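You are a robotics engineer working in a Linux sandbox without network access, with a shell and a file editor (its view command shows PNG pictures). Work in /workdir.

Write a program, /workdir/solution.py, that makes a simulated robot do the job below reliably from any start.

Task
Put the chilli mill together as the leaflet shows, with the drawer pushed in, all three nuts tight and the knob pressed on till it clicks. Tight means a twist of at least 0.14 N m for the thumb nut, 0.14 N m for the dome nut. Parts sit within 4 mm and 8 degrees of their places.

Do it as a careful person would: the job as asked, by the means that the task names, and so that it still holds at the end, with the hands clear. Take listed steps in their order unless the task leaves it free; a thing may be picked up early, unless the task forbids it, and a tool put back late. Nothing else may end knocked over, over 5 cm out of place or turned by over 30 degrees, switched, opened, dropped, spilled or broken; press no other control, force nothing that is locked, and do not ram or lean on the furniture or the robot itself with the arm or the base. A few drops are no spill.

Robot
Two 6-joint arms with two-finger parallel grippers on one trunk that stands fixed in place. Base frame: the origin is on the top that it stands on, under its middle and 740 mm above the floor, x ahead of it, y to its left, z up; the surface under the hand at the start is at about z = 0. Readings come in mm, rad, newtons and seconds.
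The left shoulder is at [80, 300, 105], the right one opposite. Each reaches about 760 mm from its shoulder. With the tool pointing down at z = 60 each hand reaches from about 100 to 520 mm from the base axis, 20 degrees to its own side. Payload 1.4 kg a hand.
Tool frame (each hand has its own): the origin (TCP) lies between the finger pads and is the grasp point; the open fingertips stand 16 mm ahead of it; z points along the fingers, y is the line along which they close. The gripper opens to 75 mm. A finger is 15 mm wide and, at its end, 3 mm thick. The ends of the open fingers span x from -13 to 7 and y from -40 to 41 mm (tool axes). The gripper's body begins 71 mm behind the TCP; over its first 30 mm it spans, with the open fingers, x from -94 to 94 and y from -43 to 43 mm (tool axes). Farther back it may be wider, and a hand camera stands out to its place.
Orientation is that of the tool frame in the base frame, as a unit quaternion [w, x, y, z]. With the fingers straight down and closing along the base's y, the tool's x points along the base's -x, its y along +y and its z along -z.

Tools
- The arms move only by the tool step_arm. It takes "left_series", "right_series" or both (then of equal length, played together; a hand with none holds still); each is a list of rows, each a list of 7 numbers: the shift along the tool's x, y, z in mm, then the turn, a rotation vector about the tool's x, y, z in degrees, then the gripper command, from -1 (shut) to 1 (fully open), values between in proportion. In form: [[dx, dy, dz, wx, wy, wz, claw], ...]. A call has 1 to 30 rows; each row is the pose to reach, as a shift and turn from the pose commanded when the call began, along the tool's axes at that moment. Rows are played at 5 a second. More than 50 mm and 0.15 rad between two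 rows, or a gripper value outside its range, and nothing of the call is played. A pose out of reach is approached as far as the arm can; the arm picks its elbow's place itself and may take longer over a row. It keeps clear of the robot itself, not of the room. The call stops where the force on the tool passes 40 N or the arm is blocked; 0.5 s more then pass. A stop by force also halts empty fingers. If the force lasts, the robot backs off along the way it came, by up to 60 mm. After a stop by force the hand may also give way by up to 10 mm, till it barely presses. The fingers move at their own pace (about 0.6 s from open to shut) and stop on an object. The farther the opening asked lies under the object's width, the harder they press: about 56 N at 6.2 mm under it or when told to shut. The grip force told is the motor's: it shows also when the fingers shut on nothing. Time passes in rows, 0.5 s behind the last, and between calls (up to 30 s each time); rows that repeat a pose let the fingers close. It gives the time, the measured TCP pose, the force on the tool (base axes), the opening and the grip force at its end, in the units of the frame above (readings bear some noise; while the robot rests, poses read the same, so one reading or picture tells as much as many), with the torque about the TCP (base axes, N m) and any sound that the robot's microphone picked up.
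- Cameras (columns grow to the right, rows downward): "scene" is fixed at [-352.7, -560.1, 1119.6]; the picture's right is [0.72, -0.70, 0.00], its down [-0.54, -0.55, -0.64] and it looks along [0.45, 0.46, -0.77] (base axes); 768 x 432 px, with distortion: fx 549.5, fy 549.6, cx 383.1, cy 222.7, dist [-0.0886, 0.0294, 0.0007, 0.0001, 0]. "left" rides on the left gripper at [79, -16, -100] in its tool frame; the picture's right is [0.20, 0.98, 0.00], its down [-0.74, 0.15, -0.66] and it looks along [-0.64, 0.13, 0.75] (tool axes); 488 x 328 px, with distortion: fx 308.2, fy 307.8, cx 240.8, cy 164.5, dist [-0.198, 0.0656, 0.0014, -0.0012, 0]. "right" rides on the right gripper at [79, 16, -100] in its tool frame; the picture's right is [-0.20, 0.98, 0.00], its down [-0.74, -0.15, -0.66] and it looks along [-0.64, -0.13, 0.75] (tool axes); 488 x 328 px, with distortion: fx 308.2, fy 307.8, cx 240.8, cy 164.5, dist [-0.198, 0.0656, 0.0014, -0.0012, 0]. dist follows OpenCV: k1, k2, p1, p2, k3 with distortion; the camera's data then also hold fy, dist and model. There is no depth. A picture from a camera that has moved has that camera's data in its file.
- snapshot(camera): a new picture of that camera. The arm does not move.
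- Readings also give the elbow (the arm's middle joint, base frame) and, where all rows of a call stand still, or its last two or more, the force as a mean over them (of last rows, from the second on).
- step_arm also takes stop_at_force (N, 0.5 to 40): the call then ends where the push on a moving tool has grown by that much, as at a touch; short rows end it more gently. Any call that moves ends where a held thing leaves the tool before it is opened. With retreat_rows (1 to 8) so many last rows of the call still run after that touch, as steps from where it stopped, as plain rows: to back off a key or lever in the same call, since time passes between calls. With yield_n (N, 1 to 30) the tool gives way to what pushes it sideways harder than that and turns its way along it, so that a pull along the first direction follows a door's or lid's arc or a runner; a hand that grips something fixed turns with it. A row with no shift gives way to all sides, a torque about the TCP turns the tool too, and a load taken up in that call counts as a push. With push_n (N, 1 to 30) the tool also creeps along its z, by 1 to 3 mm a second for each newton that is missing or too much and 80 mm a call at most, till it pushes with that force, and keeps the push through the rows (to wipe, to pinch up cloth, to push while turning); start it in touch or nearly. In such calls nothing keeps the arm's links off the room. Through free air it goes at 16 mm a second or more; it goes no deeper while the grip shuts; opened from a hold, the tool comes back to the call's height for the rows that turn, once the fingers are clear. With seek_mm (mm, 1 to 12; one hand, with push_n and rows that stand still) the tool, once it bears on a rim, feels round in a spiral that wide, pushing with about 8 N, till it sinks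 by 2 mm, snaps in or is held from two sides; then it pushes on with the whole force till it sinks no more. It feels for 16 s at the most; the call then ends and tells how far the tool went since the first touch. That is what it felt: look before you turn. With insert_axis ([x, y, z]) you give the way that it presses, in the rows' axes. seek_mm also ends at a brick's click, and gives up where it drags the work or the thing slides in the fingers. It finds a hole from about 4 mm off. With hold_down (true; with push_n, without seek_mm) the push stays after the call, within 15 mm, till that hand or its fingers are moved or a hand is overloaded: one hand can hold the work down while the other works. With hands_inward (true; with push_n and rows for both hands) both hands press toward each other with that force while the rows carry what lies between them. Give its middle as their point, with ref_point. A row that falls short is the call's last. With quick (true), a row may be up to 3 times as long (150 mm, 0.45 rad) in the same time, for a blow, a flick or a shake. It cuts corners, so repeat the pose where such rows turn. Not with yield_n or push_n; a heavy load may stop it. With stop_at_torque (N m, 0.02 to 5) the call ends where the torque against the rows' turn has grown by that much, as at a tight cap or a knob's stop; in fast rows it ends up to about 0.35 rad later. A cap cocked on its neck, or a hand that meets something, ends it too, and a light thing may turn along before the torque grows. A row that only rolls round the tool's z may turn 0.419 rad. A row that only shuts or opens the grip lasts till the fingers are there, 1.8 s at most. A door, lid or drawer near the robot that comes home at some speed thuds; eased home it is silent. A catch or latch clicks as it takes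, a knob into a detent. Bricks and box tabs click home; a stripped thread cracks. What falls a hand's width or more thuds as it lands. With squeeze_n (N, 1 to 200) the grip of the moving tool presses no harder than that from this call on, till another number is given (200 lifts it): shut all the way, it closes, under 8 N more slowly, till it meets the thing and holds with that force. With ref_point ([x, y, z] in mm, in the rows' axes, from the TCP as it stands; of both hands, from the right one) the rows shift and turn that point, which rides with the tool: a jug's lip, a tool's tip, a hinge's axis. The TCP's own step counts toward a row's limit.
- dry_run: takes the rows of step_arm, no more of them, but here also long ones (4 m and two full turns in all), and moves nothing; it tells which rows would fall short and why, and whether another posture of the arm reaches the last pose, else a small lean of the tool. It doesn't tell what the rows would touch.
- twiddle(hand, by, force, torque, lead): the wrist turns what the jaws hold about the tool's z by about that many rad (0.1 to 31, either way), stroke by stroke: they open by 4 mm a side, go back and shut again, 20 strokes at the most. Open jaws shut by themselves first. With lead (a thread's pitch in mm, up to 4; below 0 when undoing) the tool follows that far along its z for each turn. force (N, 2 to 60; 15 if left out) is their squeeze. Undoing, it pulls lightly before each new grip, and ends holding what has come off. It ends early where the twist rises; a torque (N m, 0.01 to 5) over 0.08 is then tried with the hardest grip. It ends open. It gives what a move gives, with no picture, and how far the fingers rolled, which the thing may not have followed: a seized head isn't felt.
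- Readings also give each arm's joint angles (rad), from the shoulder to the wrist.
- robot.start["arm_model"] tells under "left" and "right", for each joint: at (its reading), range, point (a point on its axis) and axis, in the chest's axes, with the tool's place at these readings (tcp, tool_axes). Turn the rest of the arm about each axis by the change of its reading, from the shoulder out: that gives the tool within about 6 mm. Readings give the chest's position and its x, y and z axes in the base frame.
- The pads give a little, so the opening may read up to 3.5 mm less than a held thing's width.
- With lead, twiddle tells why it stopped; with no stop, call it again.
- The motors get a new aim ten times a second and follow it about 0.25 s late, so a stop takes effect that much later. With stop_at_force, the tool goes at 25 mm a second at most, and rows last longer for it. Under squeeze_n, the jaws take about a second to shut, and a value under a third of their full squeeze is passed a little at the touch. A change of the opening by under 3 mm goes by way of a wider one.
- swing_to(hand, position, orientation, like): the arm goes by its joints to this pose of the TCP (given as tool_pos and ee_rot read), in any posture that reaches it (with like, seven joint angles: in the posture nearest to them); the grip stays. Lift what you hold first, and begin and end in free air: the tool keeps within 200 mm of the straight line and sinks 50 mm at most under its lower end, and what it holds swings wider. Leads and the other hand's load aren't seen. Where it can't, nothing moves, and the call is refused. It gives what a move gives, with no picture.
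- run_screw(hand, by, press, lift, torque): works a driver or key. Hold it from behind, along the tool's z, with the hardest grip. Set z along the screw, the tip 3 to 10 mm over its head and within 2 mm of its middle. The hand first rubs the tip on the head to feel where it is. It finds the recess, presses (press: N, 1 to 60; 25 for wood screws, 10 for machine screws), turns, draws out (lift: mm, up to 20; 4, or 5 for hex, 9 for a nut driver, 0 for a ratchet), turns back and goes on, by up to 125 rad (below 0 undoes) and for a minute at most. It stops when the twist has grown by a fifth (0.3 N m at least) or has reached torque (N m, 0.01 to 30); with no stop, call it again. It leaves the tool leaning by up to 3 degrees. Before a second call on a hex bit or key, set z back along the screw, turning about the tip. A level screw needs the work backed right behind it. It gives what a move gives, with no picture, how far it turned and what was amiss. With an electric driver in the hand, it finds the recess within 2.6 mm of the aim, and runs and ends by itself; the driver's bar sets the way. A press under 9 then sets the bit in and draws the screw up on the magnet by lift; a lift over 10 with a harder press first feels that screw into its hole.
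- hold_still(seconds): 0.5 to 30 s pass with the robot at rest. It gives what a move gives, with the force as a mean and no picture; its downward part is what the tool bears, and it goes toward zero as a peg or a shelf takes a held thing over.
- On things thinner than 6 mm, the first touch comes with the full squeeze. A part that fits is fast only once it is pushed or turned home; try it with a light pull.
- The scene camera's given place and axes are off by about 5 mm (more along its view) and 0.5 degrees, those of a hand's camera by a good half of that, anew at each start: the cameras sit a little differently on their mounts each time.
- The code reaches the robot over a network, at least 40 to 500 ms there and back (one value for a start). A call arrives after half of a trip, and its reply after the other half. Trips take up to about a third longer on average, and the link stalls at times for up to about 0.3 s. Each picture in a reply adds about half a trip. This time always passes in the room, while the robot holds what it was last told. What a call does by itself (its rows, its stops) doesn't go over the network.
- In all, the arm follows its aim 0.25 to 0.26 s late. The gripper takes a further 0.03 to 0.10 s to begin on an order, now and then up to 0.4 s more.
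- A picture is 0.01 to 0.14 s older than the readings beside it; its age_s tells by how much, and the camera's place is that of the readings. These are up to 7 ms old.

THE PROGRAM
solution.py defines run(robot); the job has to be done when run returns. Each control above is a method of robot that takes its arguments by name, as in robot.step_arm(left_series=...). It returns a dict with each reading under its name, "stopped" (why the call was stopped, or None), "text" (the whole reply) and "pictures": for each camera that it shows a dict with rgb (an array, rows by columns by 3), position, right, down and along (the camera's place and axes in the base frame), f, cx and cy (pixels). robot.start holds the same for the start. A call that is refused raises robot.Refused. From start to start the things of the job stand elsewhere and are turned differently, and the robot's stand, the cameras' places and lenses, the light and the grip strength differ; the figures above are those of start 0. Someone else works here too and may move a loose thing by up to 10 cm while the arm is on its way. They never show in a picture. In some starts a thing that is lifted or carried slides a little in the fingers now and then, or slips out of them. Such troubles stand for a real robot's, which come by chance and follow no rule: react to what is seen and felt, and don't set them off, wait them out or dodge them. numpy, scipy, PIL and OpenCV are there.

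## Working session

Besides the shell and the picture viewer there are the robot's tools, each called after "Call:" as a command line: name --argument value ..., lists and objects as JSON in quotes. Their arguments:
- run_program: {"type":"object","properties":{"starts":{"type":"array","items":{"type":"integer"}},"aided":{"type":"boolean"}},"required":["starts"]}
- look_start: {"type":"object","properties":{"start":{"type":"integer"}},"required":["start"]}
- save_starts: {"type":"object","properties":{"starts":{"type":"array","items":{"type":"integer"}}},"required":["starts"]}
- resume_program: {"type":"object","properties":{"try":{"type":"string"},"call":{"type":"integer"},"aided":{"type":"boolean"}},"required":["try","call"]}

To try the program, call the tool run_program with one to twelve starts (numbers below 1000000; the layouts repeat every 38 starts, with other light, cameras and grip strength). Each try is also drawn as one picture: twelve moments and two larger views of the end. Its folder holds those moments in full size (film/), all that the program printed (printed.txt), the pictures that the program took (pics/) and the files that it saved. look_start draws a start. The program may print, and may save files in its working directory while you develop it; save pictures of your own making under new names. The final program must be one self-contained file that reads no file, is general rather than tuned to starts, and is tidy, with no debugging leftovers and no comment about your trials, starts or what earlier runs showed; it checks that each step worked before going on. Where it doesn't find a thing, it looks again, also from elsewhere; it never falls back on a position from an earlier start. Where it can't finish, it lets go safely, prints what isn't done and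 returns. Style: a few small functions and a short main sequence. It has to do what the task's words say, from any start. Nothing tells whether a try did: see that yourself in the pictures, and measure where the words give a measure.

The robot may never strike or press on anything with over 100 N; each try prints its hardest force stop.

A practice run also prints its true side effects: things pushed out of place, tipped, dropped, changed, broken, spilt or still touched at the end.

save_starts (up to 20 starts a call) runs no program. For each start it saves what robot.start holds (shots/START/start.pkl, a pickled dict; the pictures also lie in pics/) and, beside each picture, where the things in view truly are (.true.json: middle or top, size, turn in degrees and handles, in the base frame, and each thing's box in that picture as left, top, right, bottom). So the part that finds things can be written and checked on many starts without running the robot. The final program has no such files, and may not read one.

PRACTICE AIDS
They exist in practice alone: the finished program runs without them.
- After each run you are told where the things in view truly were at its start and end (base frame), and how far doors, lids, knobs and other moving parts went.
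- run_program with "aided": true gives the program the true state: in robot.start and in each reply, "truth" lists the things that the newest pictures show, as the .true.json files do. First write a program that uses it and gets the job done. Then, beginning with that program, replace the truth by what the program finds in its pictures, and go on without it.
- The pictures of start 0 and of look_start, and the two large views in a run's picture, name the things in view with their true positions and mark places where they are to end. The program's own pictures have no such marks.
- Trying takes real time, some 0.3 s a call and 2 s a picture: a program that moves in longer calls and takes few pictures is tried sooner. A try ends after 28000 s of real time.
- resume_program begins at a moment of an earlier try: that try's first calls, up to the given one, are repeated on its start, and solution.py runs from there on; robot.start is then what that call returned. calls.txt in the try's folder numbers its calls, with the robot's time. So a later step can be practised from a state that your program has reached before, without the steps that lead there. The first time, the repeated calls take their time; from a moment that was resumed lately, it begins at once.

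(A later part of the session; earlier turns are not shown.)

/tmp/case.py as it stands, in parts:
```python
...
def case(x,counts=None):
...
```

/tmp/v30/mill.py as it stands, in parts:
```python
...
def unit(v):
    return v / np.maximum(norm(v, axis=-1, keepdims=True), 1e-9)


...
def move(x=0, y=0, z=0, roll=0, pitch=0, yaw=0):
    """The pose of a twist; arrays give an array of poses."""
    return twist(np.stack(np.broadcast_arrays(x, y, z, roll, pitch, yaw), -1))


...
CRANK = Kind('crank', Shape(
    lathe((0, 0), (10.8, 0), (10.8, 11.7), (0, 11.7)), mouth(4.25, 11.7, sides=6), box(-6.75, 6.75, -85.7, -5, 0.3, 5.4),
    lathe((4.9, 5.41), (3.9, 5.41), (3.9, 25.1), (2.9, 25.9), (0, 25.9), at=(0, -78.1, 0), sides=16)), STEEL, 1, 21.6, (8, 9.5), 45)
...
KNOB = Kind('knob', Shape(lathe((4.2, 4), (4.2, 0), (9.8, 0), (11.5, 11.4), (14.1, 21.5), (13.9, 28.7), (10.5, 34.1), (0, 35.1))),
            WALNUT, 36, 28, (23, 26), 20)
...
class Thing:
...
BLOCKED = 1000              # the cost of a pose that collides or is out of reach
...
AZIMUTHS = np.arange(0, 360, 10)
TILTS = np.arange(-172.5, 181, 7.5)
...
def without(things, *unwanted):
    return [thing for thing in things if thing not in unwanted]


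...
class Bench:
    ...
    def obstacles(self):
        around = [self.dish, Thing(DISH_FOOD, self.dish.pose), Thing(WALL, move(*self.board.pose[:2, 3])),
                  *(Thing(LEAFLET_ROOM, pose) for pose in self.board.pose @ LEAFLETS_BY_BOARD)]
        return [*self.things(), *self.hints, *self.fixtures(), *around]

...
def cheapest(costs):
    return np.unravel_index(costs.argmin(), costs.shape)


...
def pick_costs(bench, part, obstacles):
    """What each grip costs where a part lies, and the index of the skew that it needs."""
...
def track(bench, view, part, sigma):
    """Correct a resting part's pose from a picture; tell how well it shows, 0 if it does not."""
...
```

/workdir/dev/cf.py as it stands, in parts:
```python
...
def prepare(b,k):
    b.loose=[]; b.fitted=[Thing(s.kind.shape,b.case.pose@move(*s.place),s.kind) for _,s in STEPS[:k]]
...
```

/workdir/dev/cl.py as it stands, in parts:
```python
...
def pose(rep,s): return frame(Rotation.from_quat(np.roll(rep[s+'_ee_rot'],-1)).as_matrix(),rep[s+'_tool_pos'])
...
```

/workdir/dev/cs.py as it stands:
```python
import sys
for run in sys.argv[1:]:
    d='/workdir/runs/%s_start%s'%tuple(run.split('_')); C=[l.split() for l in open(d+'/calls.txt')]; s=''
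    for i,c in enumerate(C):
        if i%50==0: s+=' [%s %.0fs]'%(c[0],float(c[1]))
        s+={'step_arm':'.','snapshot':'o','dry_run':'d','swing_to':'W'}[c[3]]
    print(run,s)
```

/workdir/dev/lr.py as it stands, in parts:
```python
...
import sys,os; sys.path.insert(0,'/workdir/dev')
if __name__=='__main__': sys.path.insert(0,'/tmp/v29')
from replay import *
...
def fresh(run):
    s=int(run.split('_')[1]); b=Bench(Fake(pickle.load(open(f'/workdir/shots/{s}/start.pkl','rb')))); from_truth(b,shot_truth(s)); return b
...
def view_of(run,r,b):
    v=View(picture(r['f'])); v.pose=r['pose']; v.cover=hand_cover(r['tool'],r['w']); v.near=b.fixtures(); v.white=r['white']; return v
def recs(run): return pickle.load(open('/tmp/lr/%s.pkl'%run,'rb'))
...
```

View /tmp/a.png

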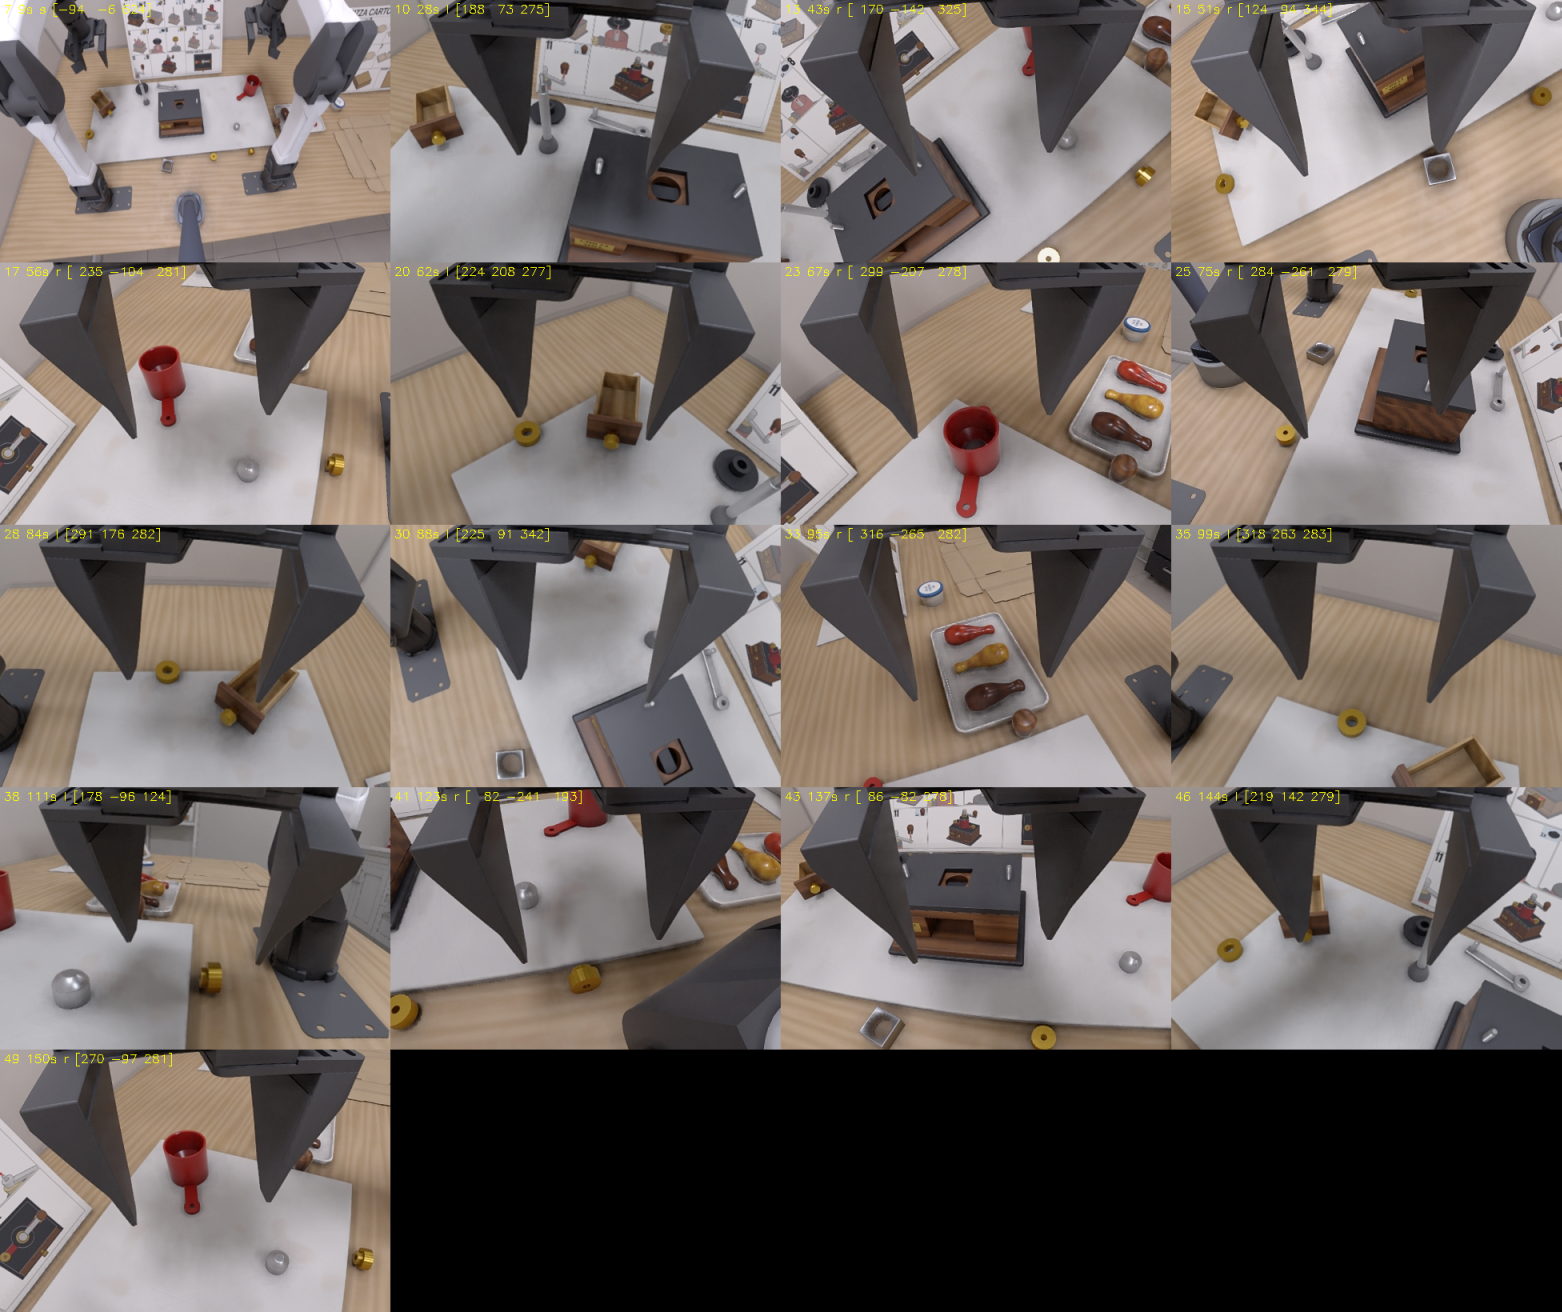

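```bash
cd /workdir/dev; export OPENBLAS_NUM_THREADS=1; (sed -i 's#/tmp/v29#/tmp/v30#' lr.py; nohup python lr.py 031_213 031_223 031_217 031_219 031_212 > /tmp/lr1.txt 2>&1 &); V=/tmp/v30 timeout 280 python pr.py 031_212 52 | tail -3; grep -vE "^\S+ \S+    (sight|fit)|route" /tmp/pr_031_212/out.txt | cut -c1-220 | head -70; python cs.py 031_219 | cut -c500-
```

```text
('desync', 30, 'right')
[0 0s] STEP survey
[7 9s] MILL [315.85  13.32  10.09   0.01  -0.02   0.03]
[10 28s]    identify [437. 161.  19.] False -> spindle [396. 159.  72.] lean 0 0.55
[10 28s]    identify [461. 101.  19.] False -> crank [459.  67.  23.] lean 3 0.49
[10 28s]    identify [417. 333.  19.] False -> drawer [393. 342.  33.] lean 1 0.59
[10 28s]    identify [513.  69.   9.] False -> crank [459.  67.  23.] lean 3 0.50
[10 28s]    identify [457.  33.  19.] False -> crank [459.  67.  25.] lean 2 0.43
[10 28s] recognise 7 left; missing ['burr ring', 'hopper', 'thumb nut', 'lid', 'spacer ring', 'crank', 'dome nut', 'knob']
[13 43s]    identify [465. 193.  19.] False -> lid [461. 181.  21.] lean 1 0.57
[13 43s]    identify [453.  33.  19.] False -> crank [456.  64.  25.] lean 3 0.52
[13 43s]    identify [ 169. -107.    9.] False -> dome nut [ 156. -101.   10.] lean 1 0.68
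[13 43s]    identify [ 266. -383.    9.] False -> knob [ 255. -383.   16.] lean 2 0.43
[13 43s] recognise 7 left; missing ['burr ring', 'hopper', 'thumb nut', 'spacer ring', 'knob']
[15 51s]    identify [297. 413.   9.] False -> spacer ring [287. 400.  13.] lean 4 0.56
[15 51s]    identify [157.  81.   9.] False -> burr ring [143.  73.  10.] lean 2 0.67
[15 51s] recognise 3 left; missing ['hopper', 'thumb nut', 'knob']
[17 56s]    identify [ 482. -391.    9.] False -> hopper [ 409. -307.   40.] lean 1 0.66
[17 56s] recognise 5 left; missing ['thumb nut', 'knob']
[20 62s] recognise 2 left; missing ['thumb nut', 'knob']
[23 67s] OFF by 138
[23 67s]    identify [ 266. -383.    9.] False -> knob [ 254. -380.   18.] lean 1 0.50
[23 67s] recognise 1 left; missing ['thumb nut', 'knob']
[25 75s] recognise 3 left; missing ['thumb nut', 'knob']
[28 84s] recognise 1 left; missing ['thumb nut', 'knob']
[28 84s] ('desync', 30, 'right')
[28 84s] CHECKPOINT end
6s]o..o..o..o..o..o..o..o.o.o.o.o.o..o.......o....... [451 802s].o...W..o.....W..odddd..o......o.o.o.o..o.o......o [501 853s].....o..o..o..o..o.ddddW..o......o....o..o.o...... [551 918s]o..o..o..o..o.o...o.o.o..o.o.o..o.o.o..o.o.o..o.o. [601 1066s]o..odd...o..o.o.o.o..o..o.o.o.o.o.o.o..o.o.o..o..o [651 1230s].o.o.o.o.o.o.o.o..odd..o......o..o.o....o...o..o.o [701 1373s]dddd..o..o..o.o...o......o.....o..o..o..o.dddd..o. [751 1436s].....o.......o..o.o......o...o..o..o..o.........o. [801 1494s].......o..o..o..o..o..o..o..o..o..o..o..o..o..o.o. [851 1624s]o.o.o.o.o..o........o......o.........o.......o...W [901 1717s]..o....W..oW..o.dddd..o...o..o.o.oo....o..o.o..o.
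```

```bash
cd /workdir/dev; python cs.py 031_219 | cut -c1-200; python pm.py 031_219 569-577 596-612 660-690
```

```text
031_219  [1 1s]W..W..o..o..o.o.o..o..o.o.dd...o....o..o.W..dd..o. [51 126s]..o..o.o..o...oddddd...o..o..o.o...o..o..o..o..... [101 192s].....odddd..o..o.odddd..o..o..o.o......o...o..o..o [151 259s]ddd
```

View /tmp/a.png

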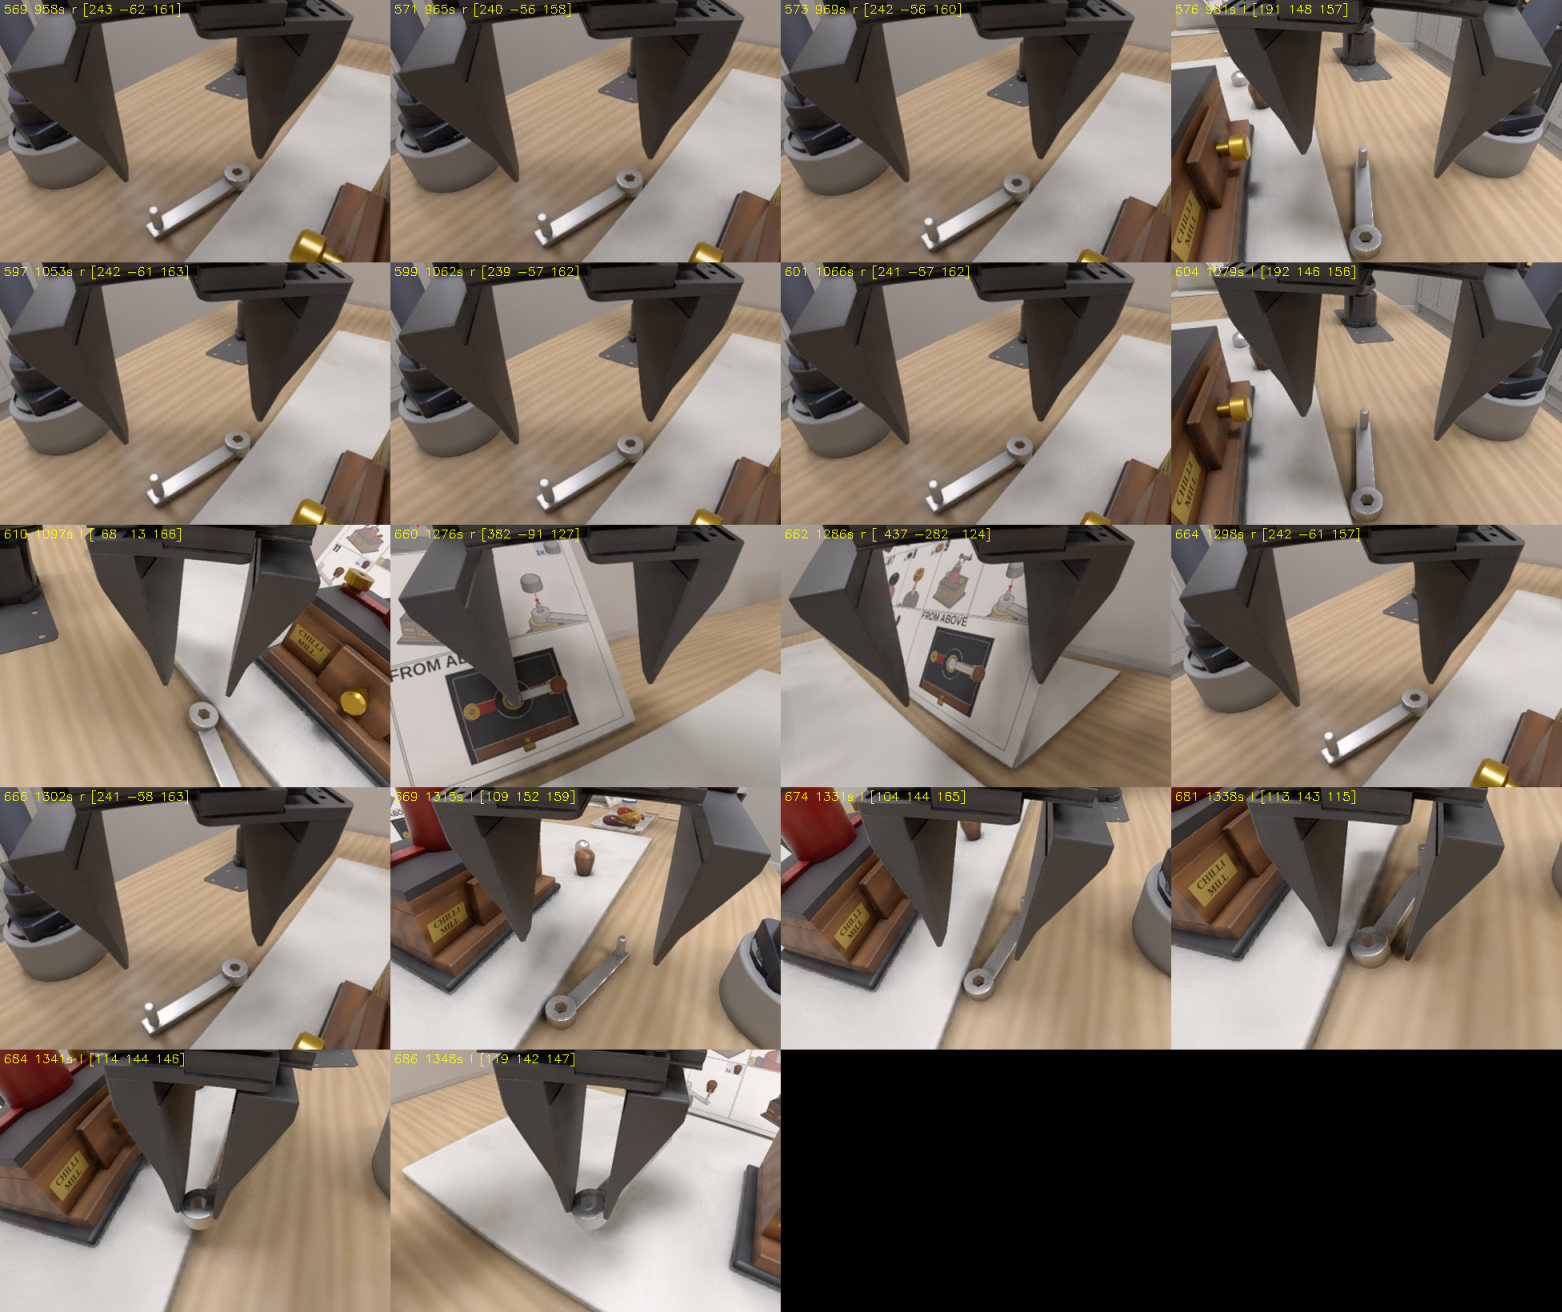

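```bash
cd /workdir/dev; cat /tmp/lr1.txt; cat > /tmp/t219.py <<'EOF'
import sys; sys.path.insert(0,'/workdir/dev')
from cf import *
b=fresh('031_219'); prepare(b,8)
def test(tag,pose):
    p=Thing(CRANK.shape,pose,CRANK); b.loose=[p]; here,sk=pick_costs(b,p,without(b.obstacles(),p)); i=cheapest(here)
    print(tag,'%.0f'%here.min(),'n',(here<BLOCKED).sum(),'arm',i[0],'az',AZIMUTHS[i[1]],'tilt',TILTS[i[2]],'h',i[3],'skew',sk[i])
for x in (160,163,165,167):
    for z in (1,0,-1.5,-3):
        test('x%d z%.1f'%(x,z),move(x,52,z,yaw=-14))
EOF
OPENBLAS_NUM_THREADS=1 python /tmp/t219.py; for r in 215 218 222 214; do python cs.py 031_$r | grep -o "\[[4-7][05]1 .*" | cut -c1-420; done
```

```text
031_213 188
x160 z1.0 4 n 62 arm 1 az 70 tilt 7.5 h 1 skew 1
x160 z0.0 4 n 32 arm 1 az 70 tilt 7.5 h 1 skew 1
x160 z-1.5 1000 n 0 arm 0 az 0 tilt -172.5 h 0 skew 0
x160 z-3.0 1000 n 0 arm 0 az 0 tilt -172.5 h 0 skew 0
x163 z1.0 4 n 60 arm 1 az 70 tilt 7.5 h 1 skew 1
x163 z0.0 4 n 32 arm 0 az 290 tilt 0.0 h 1 skew 2
x163 z-1.5 1000 n 0 arm 0 az 0 tilt -172.5 h 0 skew 0
x163 z-3.0 1000 n 0 arm 0 az 0 tilt -172.5 h 0 skew 0
x165 z1.0 4 n 58 arm 0 az 270 tilt 7.5 h 1 skew 2
x165 z0.0 4 n 32 arm 0 az 280 tilt 0.0 h 1 skew 2
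x165 z-1.5 1000 n 0 arm 0 az 0 tilt -172.5 h 0 skew 0
x165 z-3.0 1000 n 0 arm 0 az 0 tilt -172.5 h 0 skew 0
x167 z1.0 4 n 58 arm 1 az 90 tilt 7.5 h 1 skew 1
x167 z0.0 4 n 32 arm 1 az 110 tilt 0.0 h 1 skew 1
x167 z-1.5 1000 n 0 arm 0 az 0 tilt -172.5 h 0 skew 0
x167 z-3.0 1000 n 0 arm 0 az 0 tilt -172.5 h 0 skew 0
[401 900s]...W..o...W..o.ddddW..o...o..o.o......o.o..o..o..o [451 990s]..odddd..o....o..o.o......o..o..o..o.dd..odd..odd. [501 1077s].odd.o..o.o...o.dd..o.......o...o..o.o..o...o..o.o [551 1184s]dddd..o..o..o.o......o..o..o..o..o.dddd..o.o.o..o. [601 1270s].o.o.....o......o......o..o..o..o......o........o. [651 1360s].o..o..o..o..o..o..o..o.o.o.o.o.o.o.o..o.....o.... [701 1513s].o.......o....W..o...W..oW..o.dddd..o..
[401 706s]o..o..o..o..o.o.o.o.o.o.o.o..o......o.......o....W [451 830s]..o....W..odddd..o..o..o.o...o..o..o..o..o..odddd. [501 895s].o.o..o..o.o......o..o..o..odd..oW...o.o...odddd.. [551 986s]o.dd..o.dd..o...o......o.......o.......o..o..o.... [601 1053s]o...o..o.odd...o...o..o.o.o...o..o.odddd..o..o.o.o [651 1139s]..o.o......o..o..o..odddd..o...o..o.o......o.....o [701 1220s]..o..o....o............o.o...o...........
[401 718s].o..o..o.o.o.o..o........o........o...W..o...W..o. [451 818s]ddddW..o..o..o.o......o.o..o..o..o..odddd..o...... [501 882s]o......o..o.o......o......o..o..o..o.dd..odd.o..o. [551 947s]..o.dddddddd..o..o.o..o.dd..oddd.o..W.W.W.W.W.W.W. [601 1041s]W.W.W.W.oW..W.W.W.W.W.W.W.W.W.W.W.oW..W.W.W.W.W.dd [651 1081s]W..o......o..W.W.o.o.....o...o..o.odddd..o...o..o. [701 1143s]o...o..o..o..odddd..o..o..o.o....o...o..o
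[401 721s]o..oW...o...o..o..o..o..o..o..o..o.o.o.o..o....... [451 866s].o.....W..o.....W..o.ddddW..o..o..o.o......o.....o [501 929s]..o..o..o..odddd..o......o..o..o.o......o..o..o..o [551 998s].dddd..o..o.odddd..o..o..o.o...o......o.....o..o.. [601 1056s]o..o..odd..o...o...odd..o..o.o.o...odd..odd..o..o. [651 1150s].....o.......o...o..o.o..o...o..o.o.dddd...o..o.o. [701 1212s].o.W....o.o.oW...o.dddd..o...o..o.o....o.
```

```bash
cd /workdir/dev; python cs.py 031_213 031_223 031_217 | rev | cut -c1-90 | rev; python pm.py 031_213 712-740; cat /tmp/lr1.txt
```

```text
031_213 188
031_223 197
031_217 210bash: rev: command not found
bash: rev: command not found
Exception ignored on flushing sys.stdout:
BrokenPipeError: [Errno 32] Broken pipe
```

View /tmp/a.png

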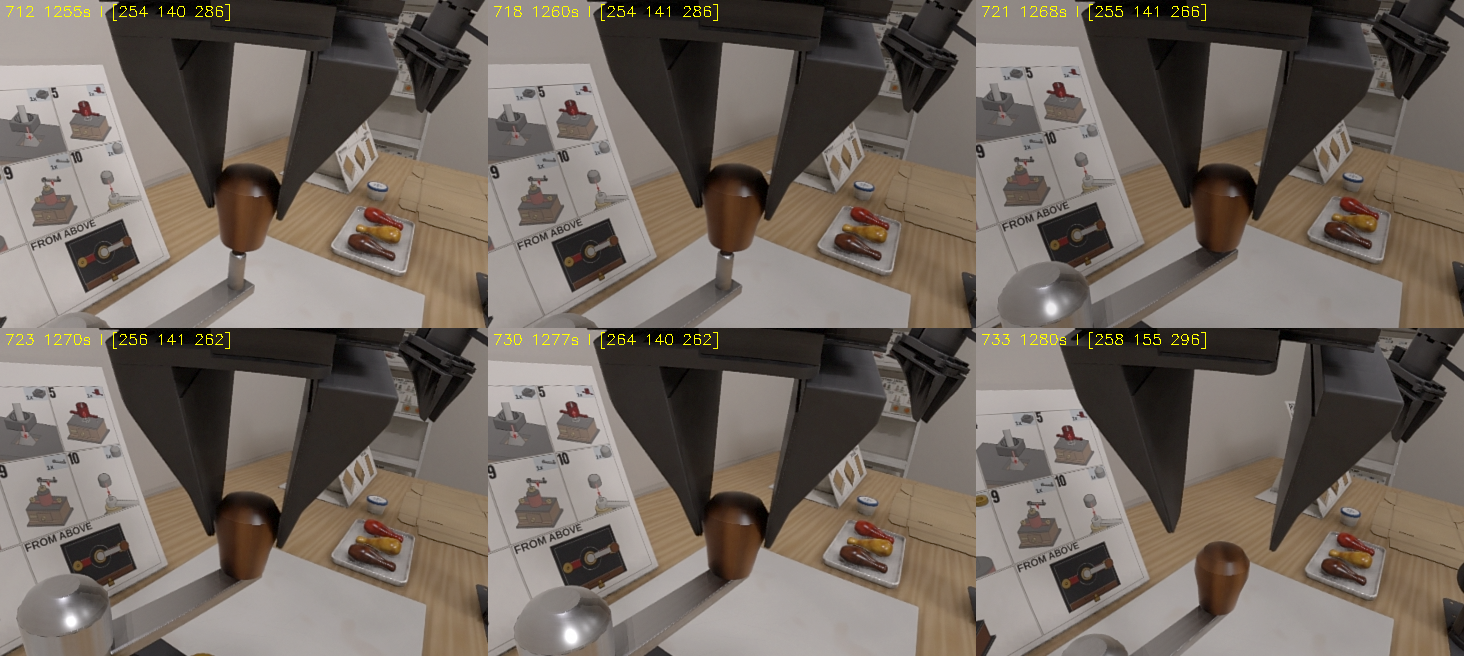

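```bash
cd /workdir/dev; cat > /tmp/kn.py <<'EOF'
import sys; sys.path.insert(0,'/workdir/dev')
from cf import *
for f in sorted(glob.glob('/tmp/lr/*.pkl')):
    run=f[8:-4]; b=fresh(run); prepare(b,10); G=b.case.pose@move(0,-78.1,170.7); txt=[]
    for r in recs(run)[-3:]:
        v=view_of(run,r,b); p=Thing(KNOB.shape,G,KNOB); s=track(b,v,p,4)
        txt.append('%d w%d case s%.2f l%d knob %s s%.2f'%(r['n'],r['w'],r['support'],r['length'],(p.pose-G)[:3,3],s))
    print(run,r['side'][0],unit(G[:3,3]-v.pose[:3,3]).round(1),' | '.join(txt))
print(b.case.pose[:3,3])
EOF
OPENBLAS_NUM_THREADS=1 python /tmp/kn.py; python pm.py 031_223 760-790; cp /tmp/a.png /tmp/b.png; python pm.py 031_217 835-860; python -c "
import cv2,numpy as np
a,b=cv2.imread('/tmp/b.png'),cv2.imread('/tmp/a.png'); cv2.imwrite('/tmp/a.png',np.vstack([a,b]))"
```

```text
029_202 r [ 0.8  0.1 -0.6] 741 w27 case s0.45 l262 knob [1.3 0.8 1. ] s0.61 | 744 w27 case s0.45 l262 knob [1.  0.6 0.8] s0.59 | 747 w42 case s0.30 l0 knob [0.2 0.4 0.8] s0.56
029_203 l [ 0.5 -0.6 -0.6] 794 w27 case s0.30 l0 knob [-4.1  0.3 -0.8] s0.62 | 801 w27 case s0.30 l0 knob [-1.2 -0.3 -1.5] s0.64 | 804 w42 case s0.30 l0 knob [-1.6  2.  -0.7] s0.70
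029_204 l [ 0.5 -0.5 -0.7] 804 w27 case s0.30 l0 knob [-3.5 -0.5 -0.4] s0.55 | 807 w27 case s0.30 l0 knob [-0.4  0.2 -0.5] s0.53 | 810 w42 case s0.30 l0 knob [-2.3  1.3 -0. ] s0.67
029_205 r [ 0.7  0.2 -0.6] 820 w27 case s0.30 l488 knob [ 0.4 -1.2 -0.5] s0.52 | 823 w27 case s0.31 l486 knob [ 1.7 -0.9 -0.7] s0.51 | 826 w42 case s0.51 l250 knob [-1.4 -1.1 -0.1] s0.55
029_206 r [ 0.6  0.4 -0.7] 623 w75 case s0.39 l314 knob [0. 0. 0.] s0.00 | 625 w75 case s0.69 l1251 knob [0. 0. 0.] s0.00 | 628 w75 case s0.40 l331 knob [0. 0. 0.] s0.00
029_207 r [ 0.1  0.6 -0.8] 851 w27 case s0.45 l1021 knob [-0.4 -0.8  2.2] s0.54 | 858 w27 case s0.45 l1003 knob [-0.3 -0.6  2.4] s0.54 | 861 w42 case s0.49 l1317 knob [ 0.6 -1.1  2.1] s0.62
029_208 r [ 0.7  0.1 -0.7] 723 w27 case s0.41 l348 knob [-2.  -0.8 -0.2] s0.54 | 726 w27 case s0.43 l311 knob [ 2.2 -0.4 -0.2] s0.55 | 729 w43 case s0.30 l0 knob [ 0.4  0.1 -0.5] s0.63
029_209 r [ 0.6  0.5 -0.6] 703 w28 case s0.32 l871 knob [-6.5 -1.1 -0.7] s0.49 | 709 w28 case s0.32 l754 knob [ 1.4 -0.1  0. ] s0.50 | 712 w43 case s0.30 l515 knob [ 0.4 -0.4  0.2] s0.61
029_210 r [ 0.5  0.5 -0.6] 868 w28 case s0.30 l0 knob [3.3 0.4 2.2] s0.54 | 870 w28 case s0.30 l720 knob [ 1.8 -0.8 -0.3] s0.60 | 873 w43 case s0.30 l0 knob [ 2.2 -1.2  0.1] s0.66
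029_211 l [-0.5 -0.9  0.2] 1022 w58 case s0.56 l1087 knob [0. 0. 0.] s0.00 | 1025 w58 case s0.50 l1343 knob [0. 0. 0.] s0.00 | 1029 w73 case s0.61 l1260 knob [0. 0. 0.] s0.00
029_232 l [ 0.2 -0.7 -0.7] 828 w27 case s0.30 l0 knob [-9.9  1.9 -0.4] s0.51 | 835 w27 case s0.30 l0 knob [ 0.3  0.9 -0.4] s0.48 | 838 w42 case s0.30 l0 knob [ 0.1  0.6 -0.7] s0.64
029_237 r [ 0.7  0.2 -0.7] 855 w27 case s0.30 l464 knob [ 1.5  0.2 -0.9] s0.59 | 858 w27 case s0.32 l490 knob [ 2.5  0.1 -1.4] s0.58 | 861 w42 case s0.41 l260 knob [-1.2  0.6  0.2] s0.58
031_213 l [ 0.4 -0.7 -0.6] 723 w27 case s0.30 l0 knob [-10.7   1.5  -0.5] s0.58 | 730 w27 case s0.30 l0 knob [-2.1  1.2 -0.5] s0.60 | 733 w42 case s0.30 l0 knob [-3.8  1.3 -0.7] s0.69
031_217 l [ 0.7  0.3 -0.6] 842 w27 case s0.32 l811 knob [ 2.7 -0.7  1.2] s0.58 | 849 w27 case s0.33 l840 knob [ 0.  -0.3  1.1] s0.57 | 852 w42 case s0.30 l0 knob [ 1.4 -2.5  0.9] s0.72
031_219 r [ 0.7  0.3 -0.6] 943 w27 case s0.33 l414 knob [ 2.9 -2.   4.7] s0.55 | 945 w27 case s0.30 l0 knob [ 2.  -1.1 -0.8] s0.60 | 948 w42 case s0.32 l285 knob [ 0.2 -2.3 -0.1] s0.51
031_223 r [ 0.8 -0.  -0.6] 780 w27 case s0.30 l0 knob [ 2.8 -1.9 -1.1] s0.56 | 782 w27 case s0.30 l0 knob [ 2.1 -1.9 -1.2] s0.58 | 785 w42 case s0.30 l0 knob [ 2.7 -0.4 -0.4] s0.55
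[315.5 -90.   10. ]
```

View /tmp/a.png

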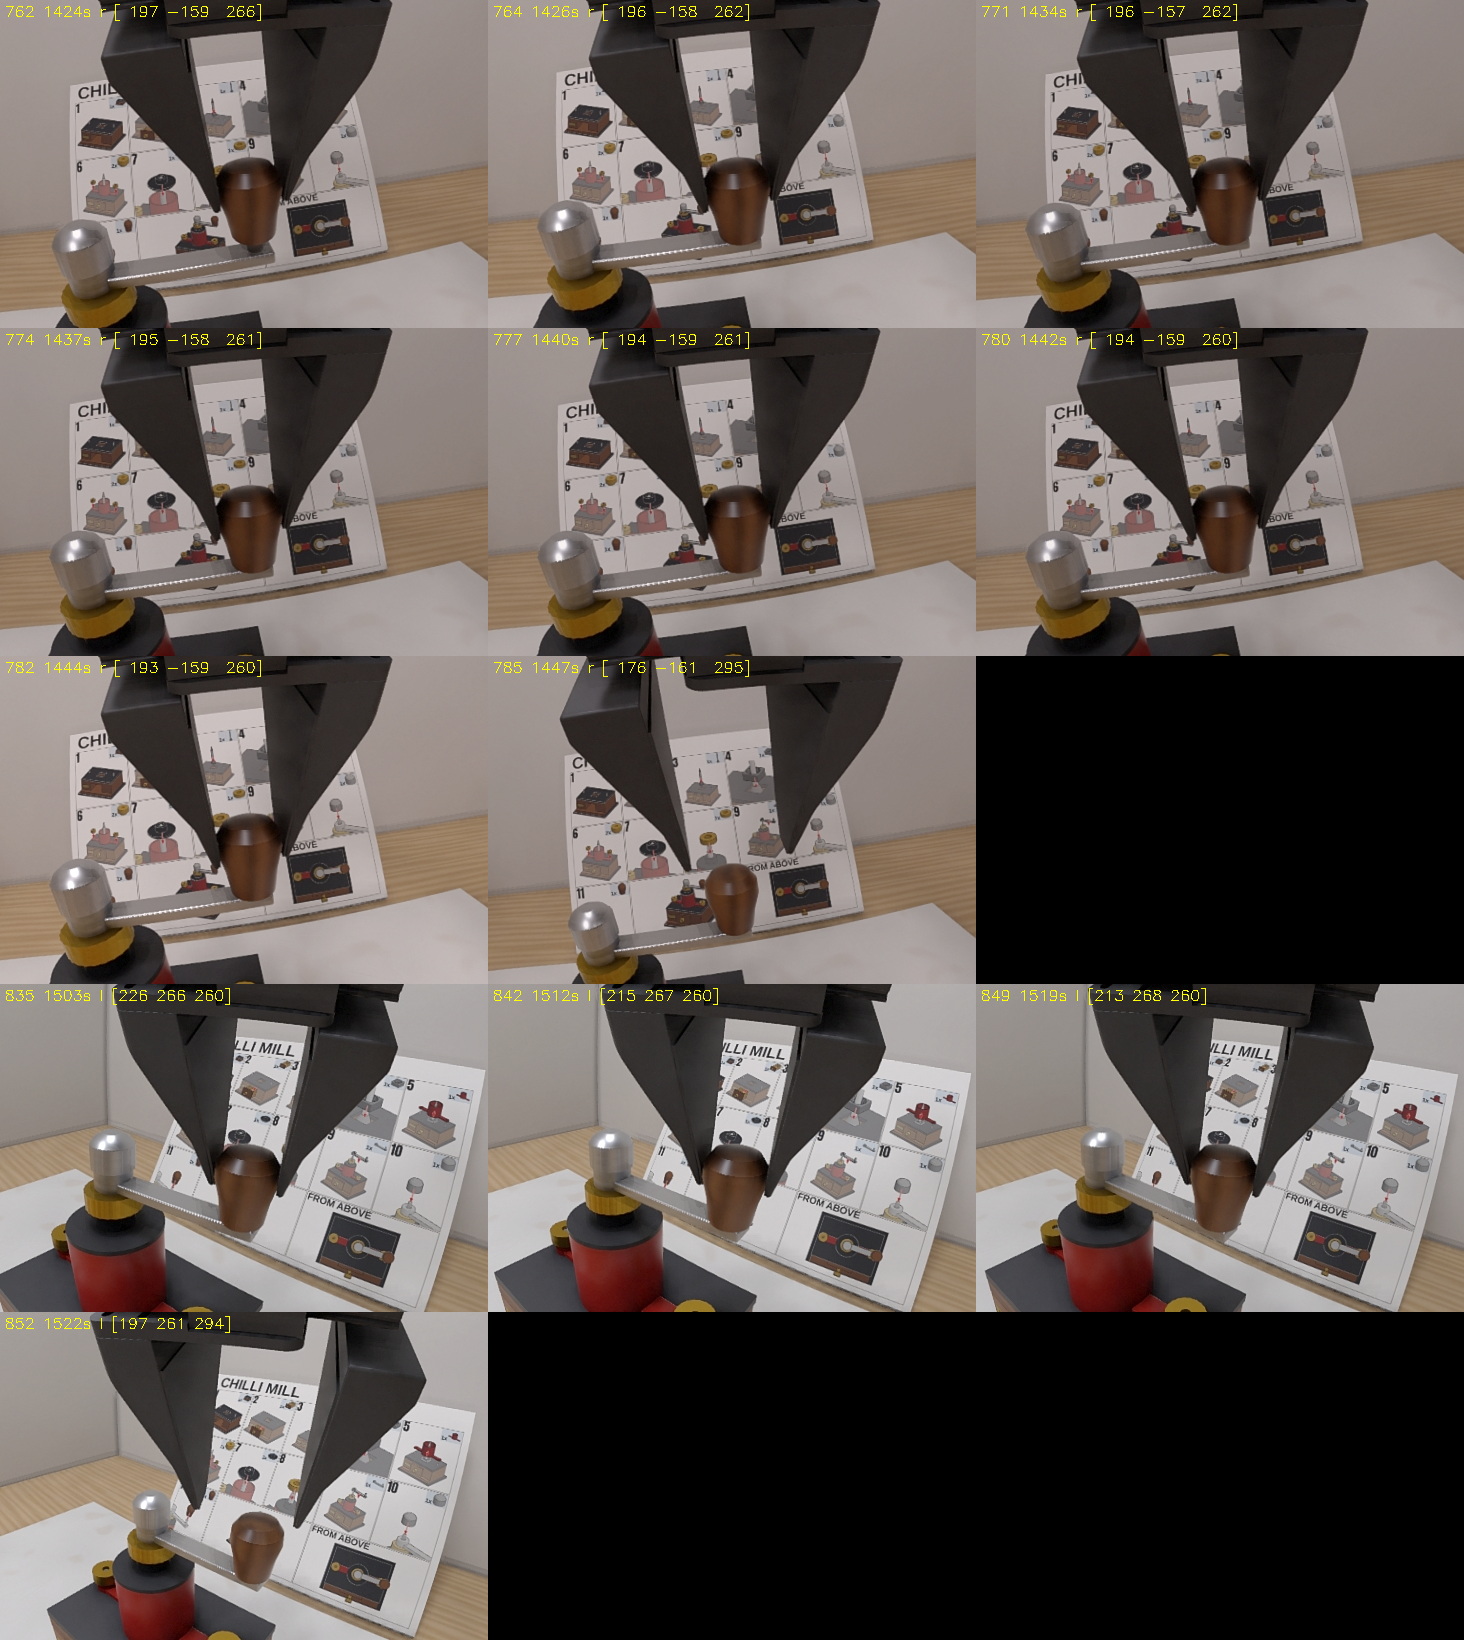

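```bash
cd /workdir/dev; wc -l src/*.py; cat src/90_main.py; cat ed.py
```

```text
    71 src/10_geometry.py
   217 src/20_shapes.py
   183 src/30_vision.py
   395 src/40_arm.py
   264 src/50_plan.py
   113 src/60_find.py
   312 src/65_search.py
   211 src/70_handle.py
   400 src/80_fit.py
    62 src/90_main.py
  2228 total
# ---------------------------------------------------------------- the job

STEPS = (
    (fit_drawer, Seat(DRAWER, (-30, 0, 21.5))),
    (fit_part, Seat(SPINDLE, (0, 0, 66), (Gate(6.3, wobble, 2.5, 6),), hover=12)),
    (fit_part, Seat(RING, (0, 0, 72.3), (Gate(116), Gate(7.2, corner_first, 2.5, 5, 4, depth=7)))),
    (fit_part, Seat(HOPPER, (0, 0, 79.8), (Gate(109), Gate(18.5, wobble, 4.5, depth=19)))),
    (fit_thumb_nut, Seat(NUT, (0, 66, 84.3), (Gate(13.7, wobble, 3.5),), proud=7)),
    (fit_thumb_nut, Seat(NUT, (0, -66, 84.3), (Gate(13.7, wobble, 3.5),), proud=7)),
    (fit_part, Seat(LID, (0, 0, 132.4), (Gate(55.5, wobble, 2, depth=18), Gate(33, wobble, 3, depth=20),
                                         Gate(5.5, wobble, 3, 2, depth=5)))),
    (fit_part, Seat(SPACER, (0, 0, 153.3), (Gate(34.6, wobble, 2, depth=18), Gate(12.3, wobble, 3, depth=13)))),
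    (fit_part, Seat(CRANK, (0, 0, CRANK_HEIGHT), (Gate(23.6, wobble, 3, depth=10), Gate(11.1, wobble, 2.5, 2, 12, 11),
                                                  Gate(6.5, wobble, 1.5, 2, 4)))),
    (fit_dome_nut, Seat(DOME, (0, 0, 177), (Gate(10.9, wobble, 3.5),), proud=6)),
    (fit_knob, Seat(KNOB, (0, -78.1, 170.7), (Gate(20.2, wobble, 3.5, depth=12),), sight=sight_crank)),
)


def attempt(bench, step, *arguments):
    """Try a step and tell whether it worked; if not, get ready for a new try."""
    try:
        step(bench, *arguments)
        return True
    except (Trouble, ValueError) as trouble:        # the latter: a fit or a choice that has no solution
        print(trouble)
        with suppress(Trouble, ValueError):
            recover(bench)
        return False


def inspect(bench, done):
    """After a mishap, see how the crank stands, and check the part fitted last if that may be off its seat."""
    if any(part.kind is CRANK for part in bench.fitted):
        sight_crank(bench, close_look(bench, bench.case.pose[:3, 3] + (0, 0, CRANK_HEIGHT)))
    for part in bench.fitted[-1:]:
        if len(bench.fitted) > done or part.kind is SPINDLE or part.suspect and part.kind not in (DRAWER, NUT, DOME):
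            bench.loose.append(bench.fitted.pop())
            confirm(bench, part, part.pose)


def assemble(bench):
    """Work through the steps, going back if a fitted part has fallen off; tell how many are done."""
    done, mishaps = 0, [0] * len(STEPS)
    while done < len(STEPS) and max(mishaps) < 8 and bench.vain_looks < 12:
        if attempt(bench, *STEPS[done]):
            done += 1
        else:
            mishaps[done] += 1
            attempt(bench, inspect, done)
            done = min(done, len(bench.fitted))
    return done


def run(robot):
    bench, done = Bench(robot), 0
    if attempt(bench, survey) or attempt(bench, survey):
        done = assemble(bench)
        for arm in bench.arms:
            attempt(bench, make_room, arm)
    left = [seat.kind.name for _, seat in STEPS[done:]]
    print('not done: ' + ', '.join(left) if left else 'the mill is put together')
def sub(f,a,b,n=1):
    p='/workdir/dev/src/'+f.replace('.py','')+'.py'; s=open(p).read(); assert a in s,(f,a); open(p,'w').write(s.replace(a,b))
def func(f,name,new):
    """replace a top-level function or a method"""
    import re
    p='/workdir/dev/src/'+f.replace('.py','')+'.py'; s=open(p).read(); m=re.search(r'^( *)def %s\('%name,s,re.M); ind=m.group(1)
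    e=re.compile(r'^( {0,%d}\S)'%len(ind),re.M).search(s,s.index('\n',m.start())+1); end=e.start() if e else len(s)
    old=s[m.start():end]; tail=old[len(old.rstrip('\n')):]
    open(p,'w').write(s[:m.start()]+(new.strip('\n')+tail if new else '')+s[end:])
```

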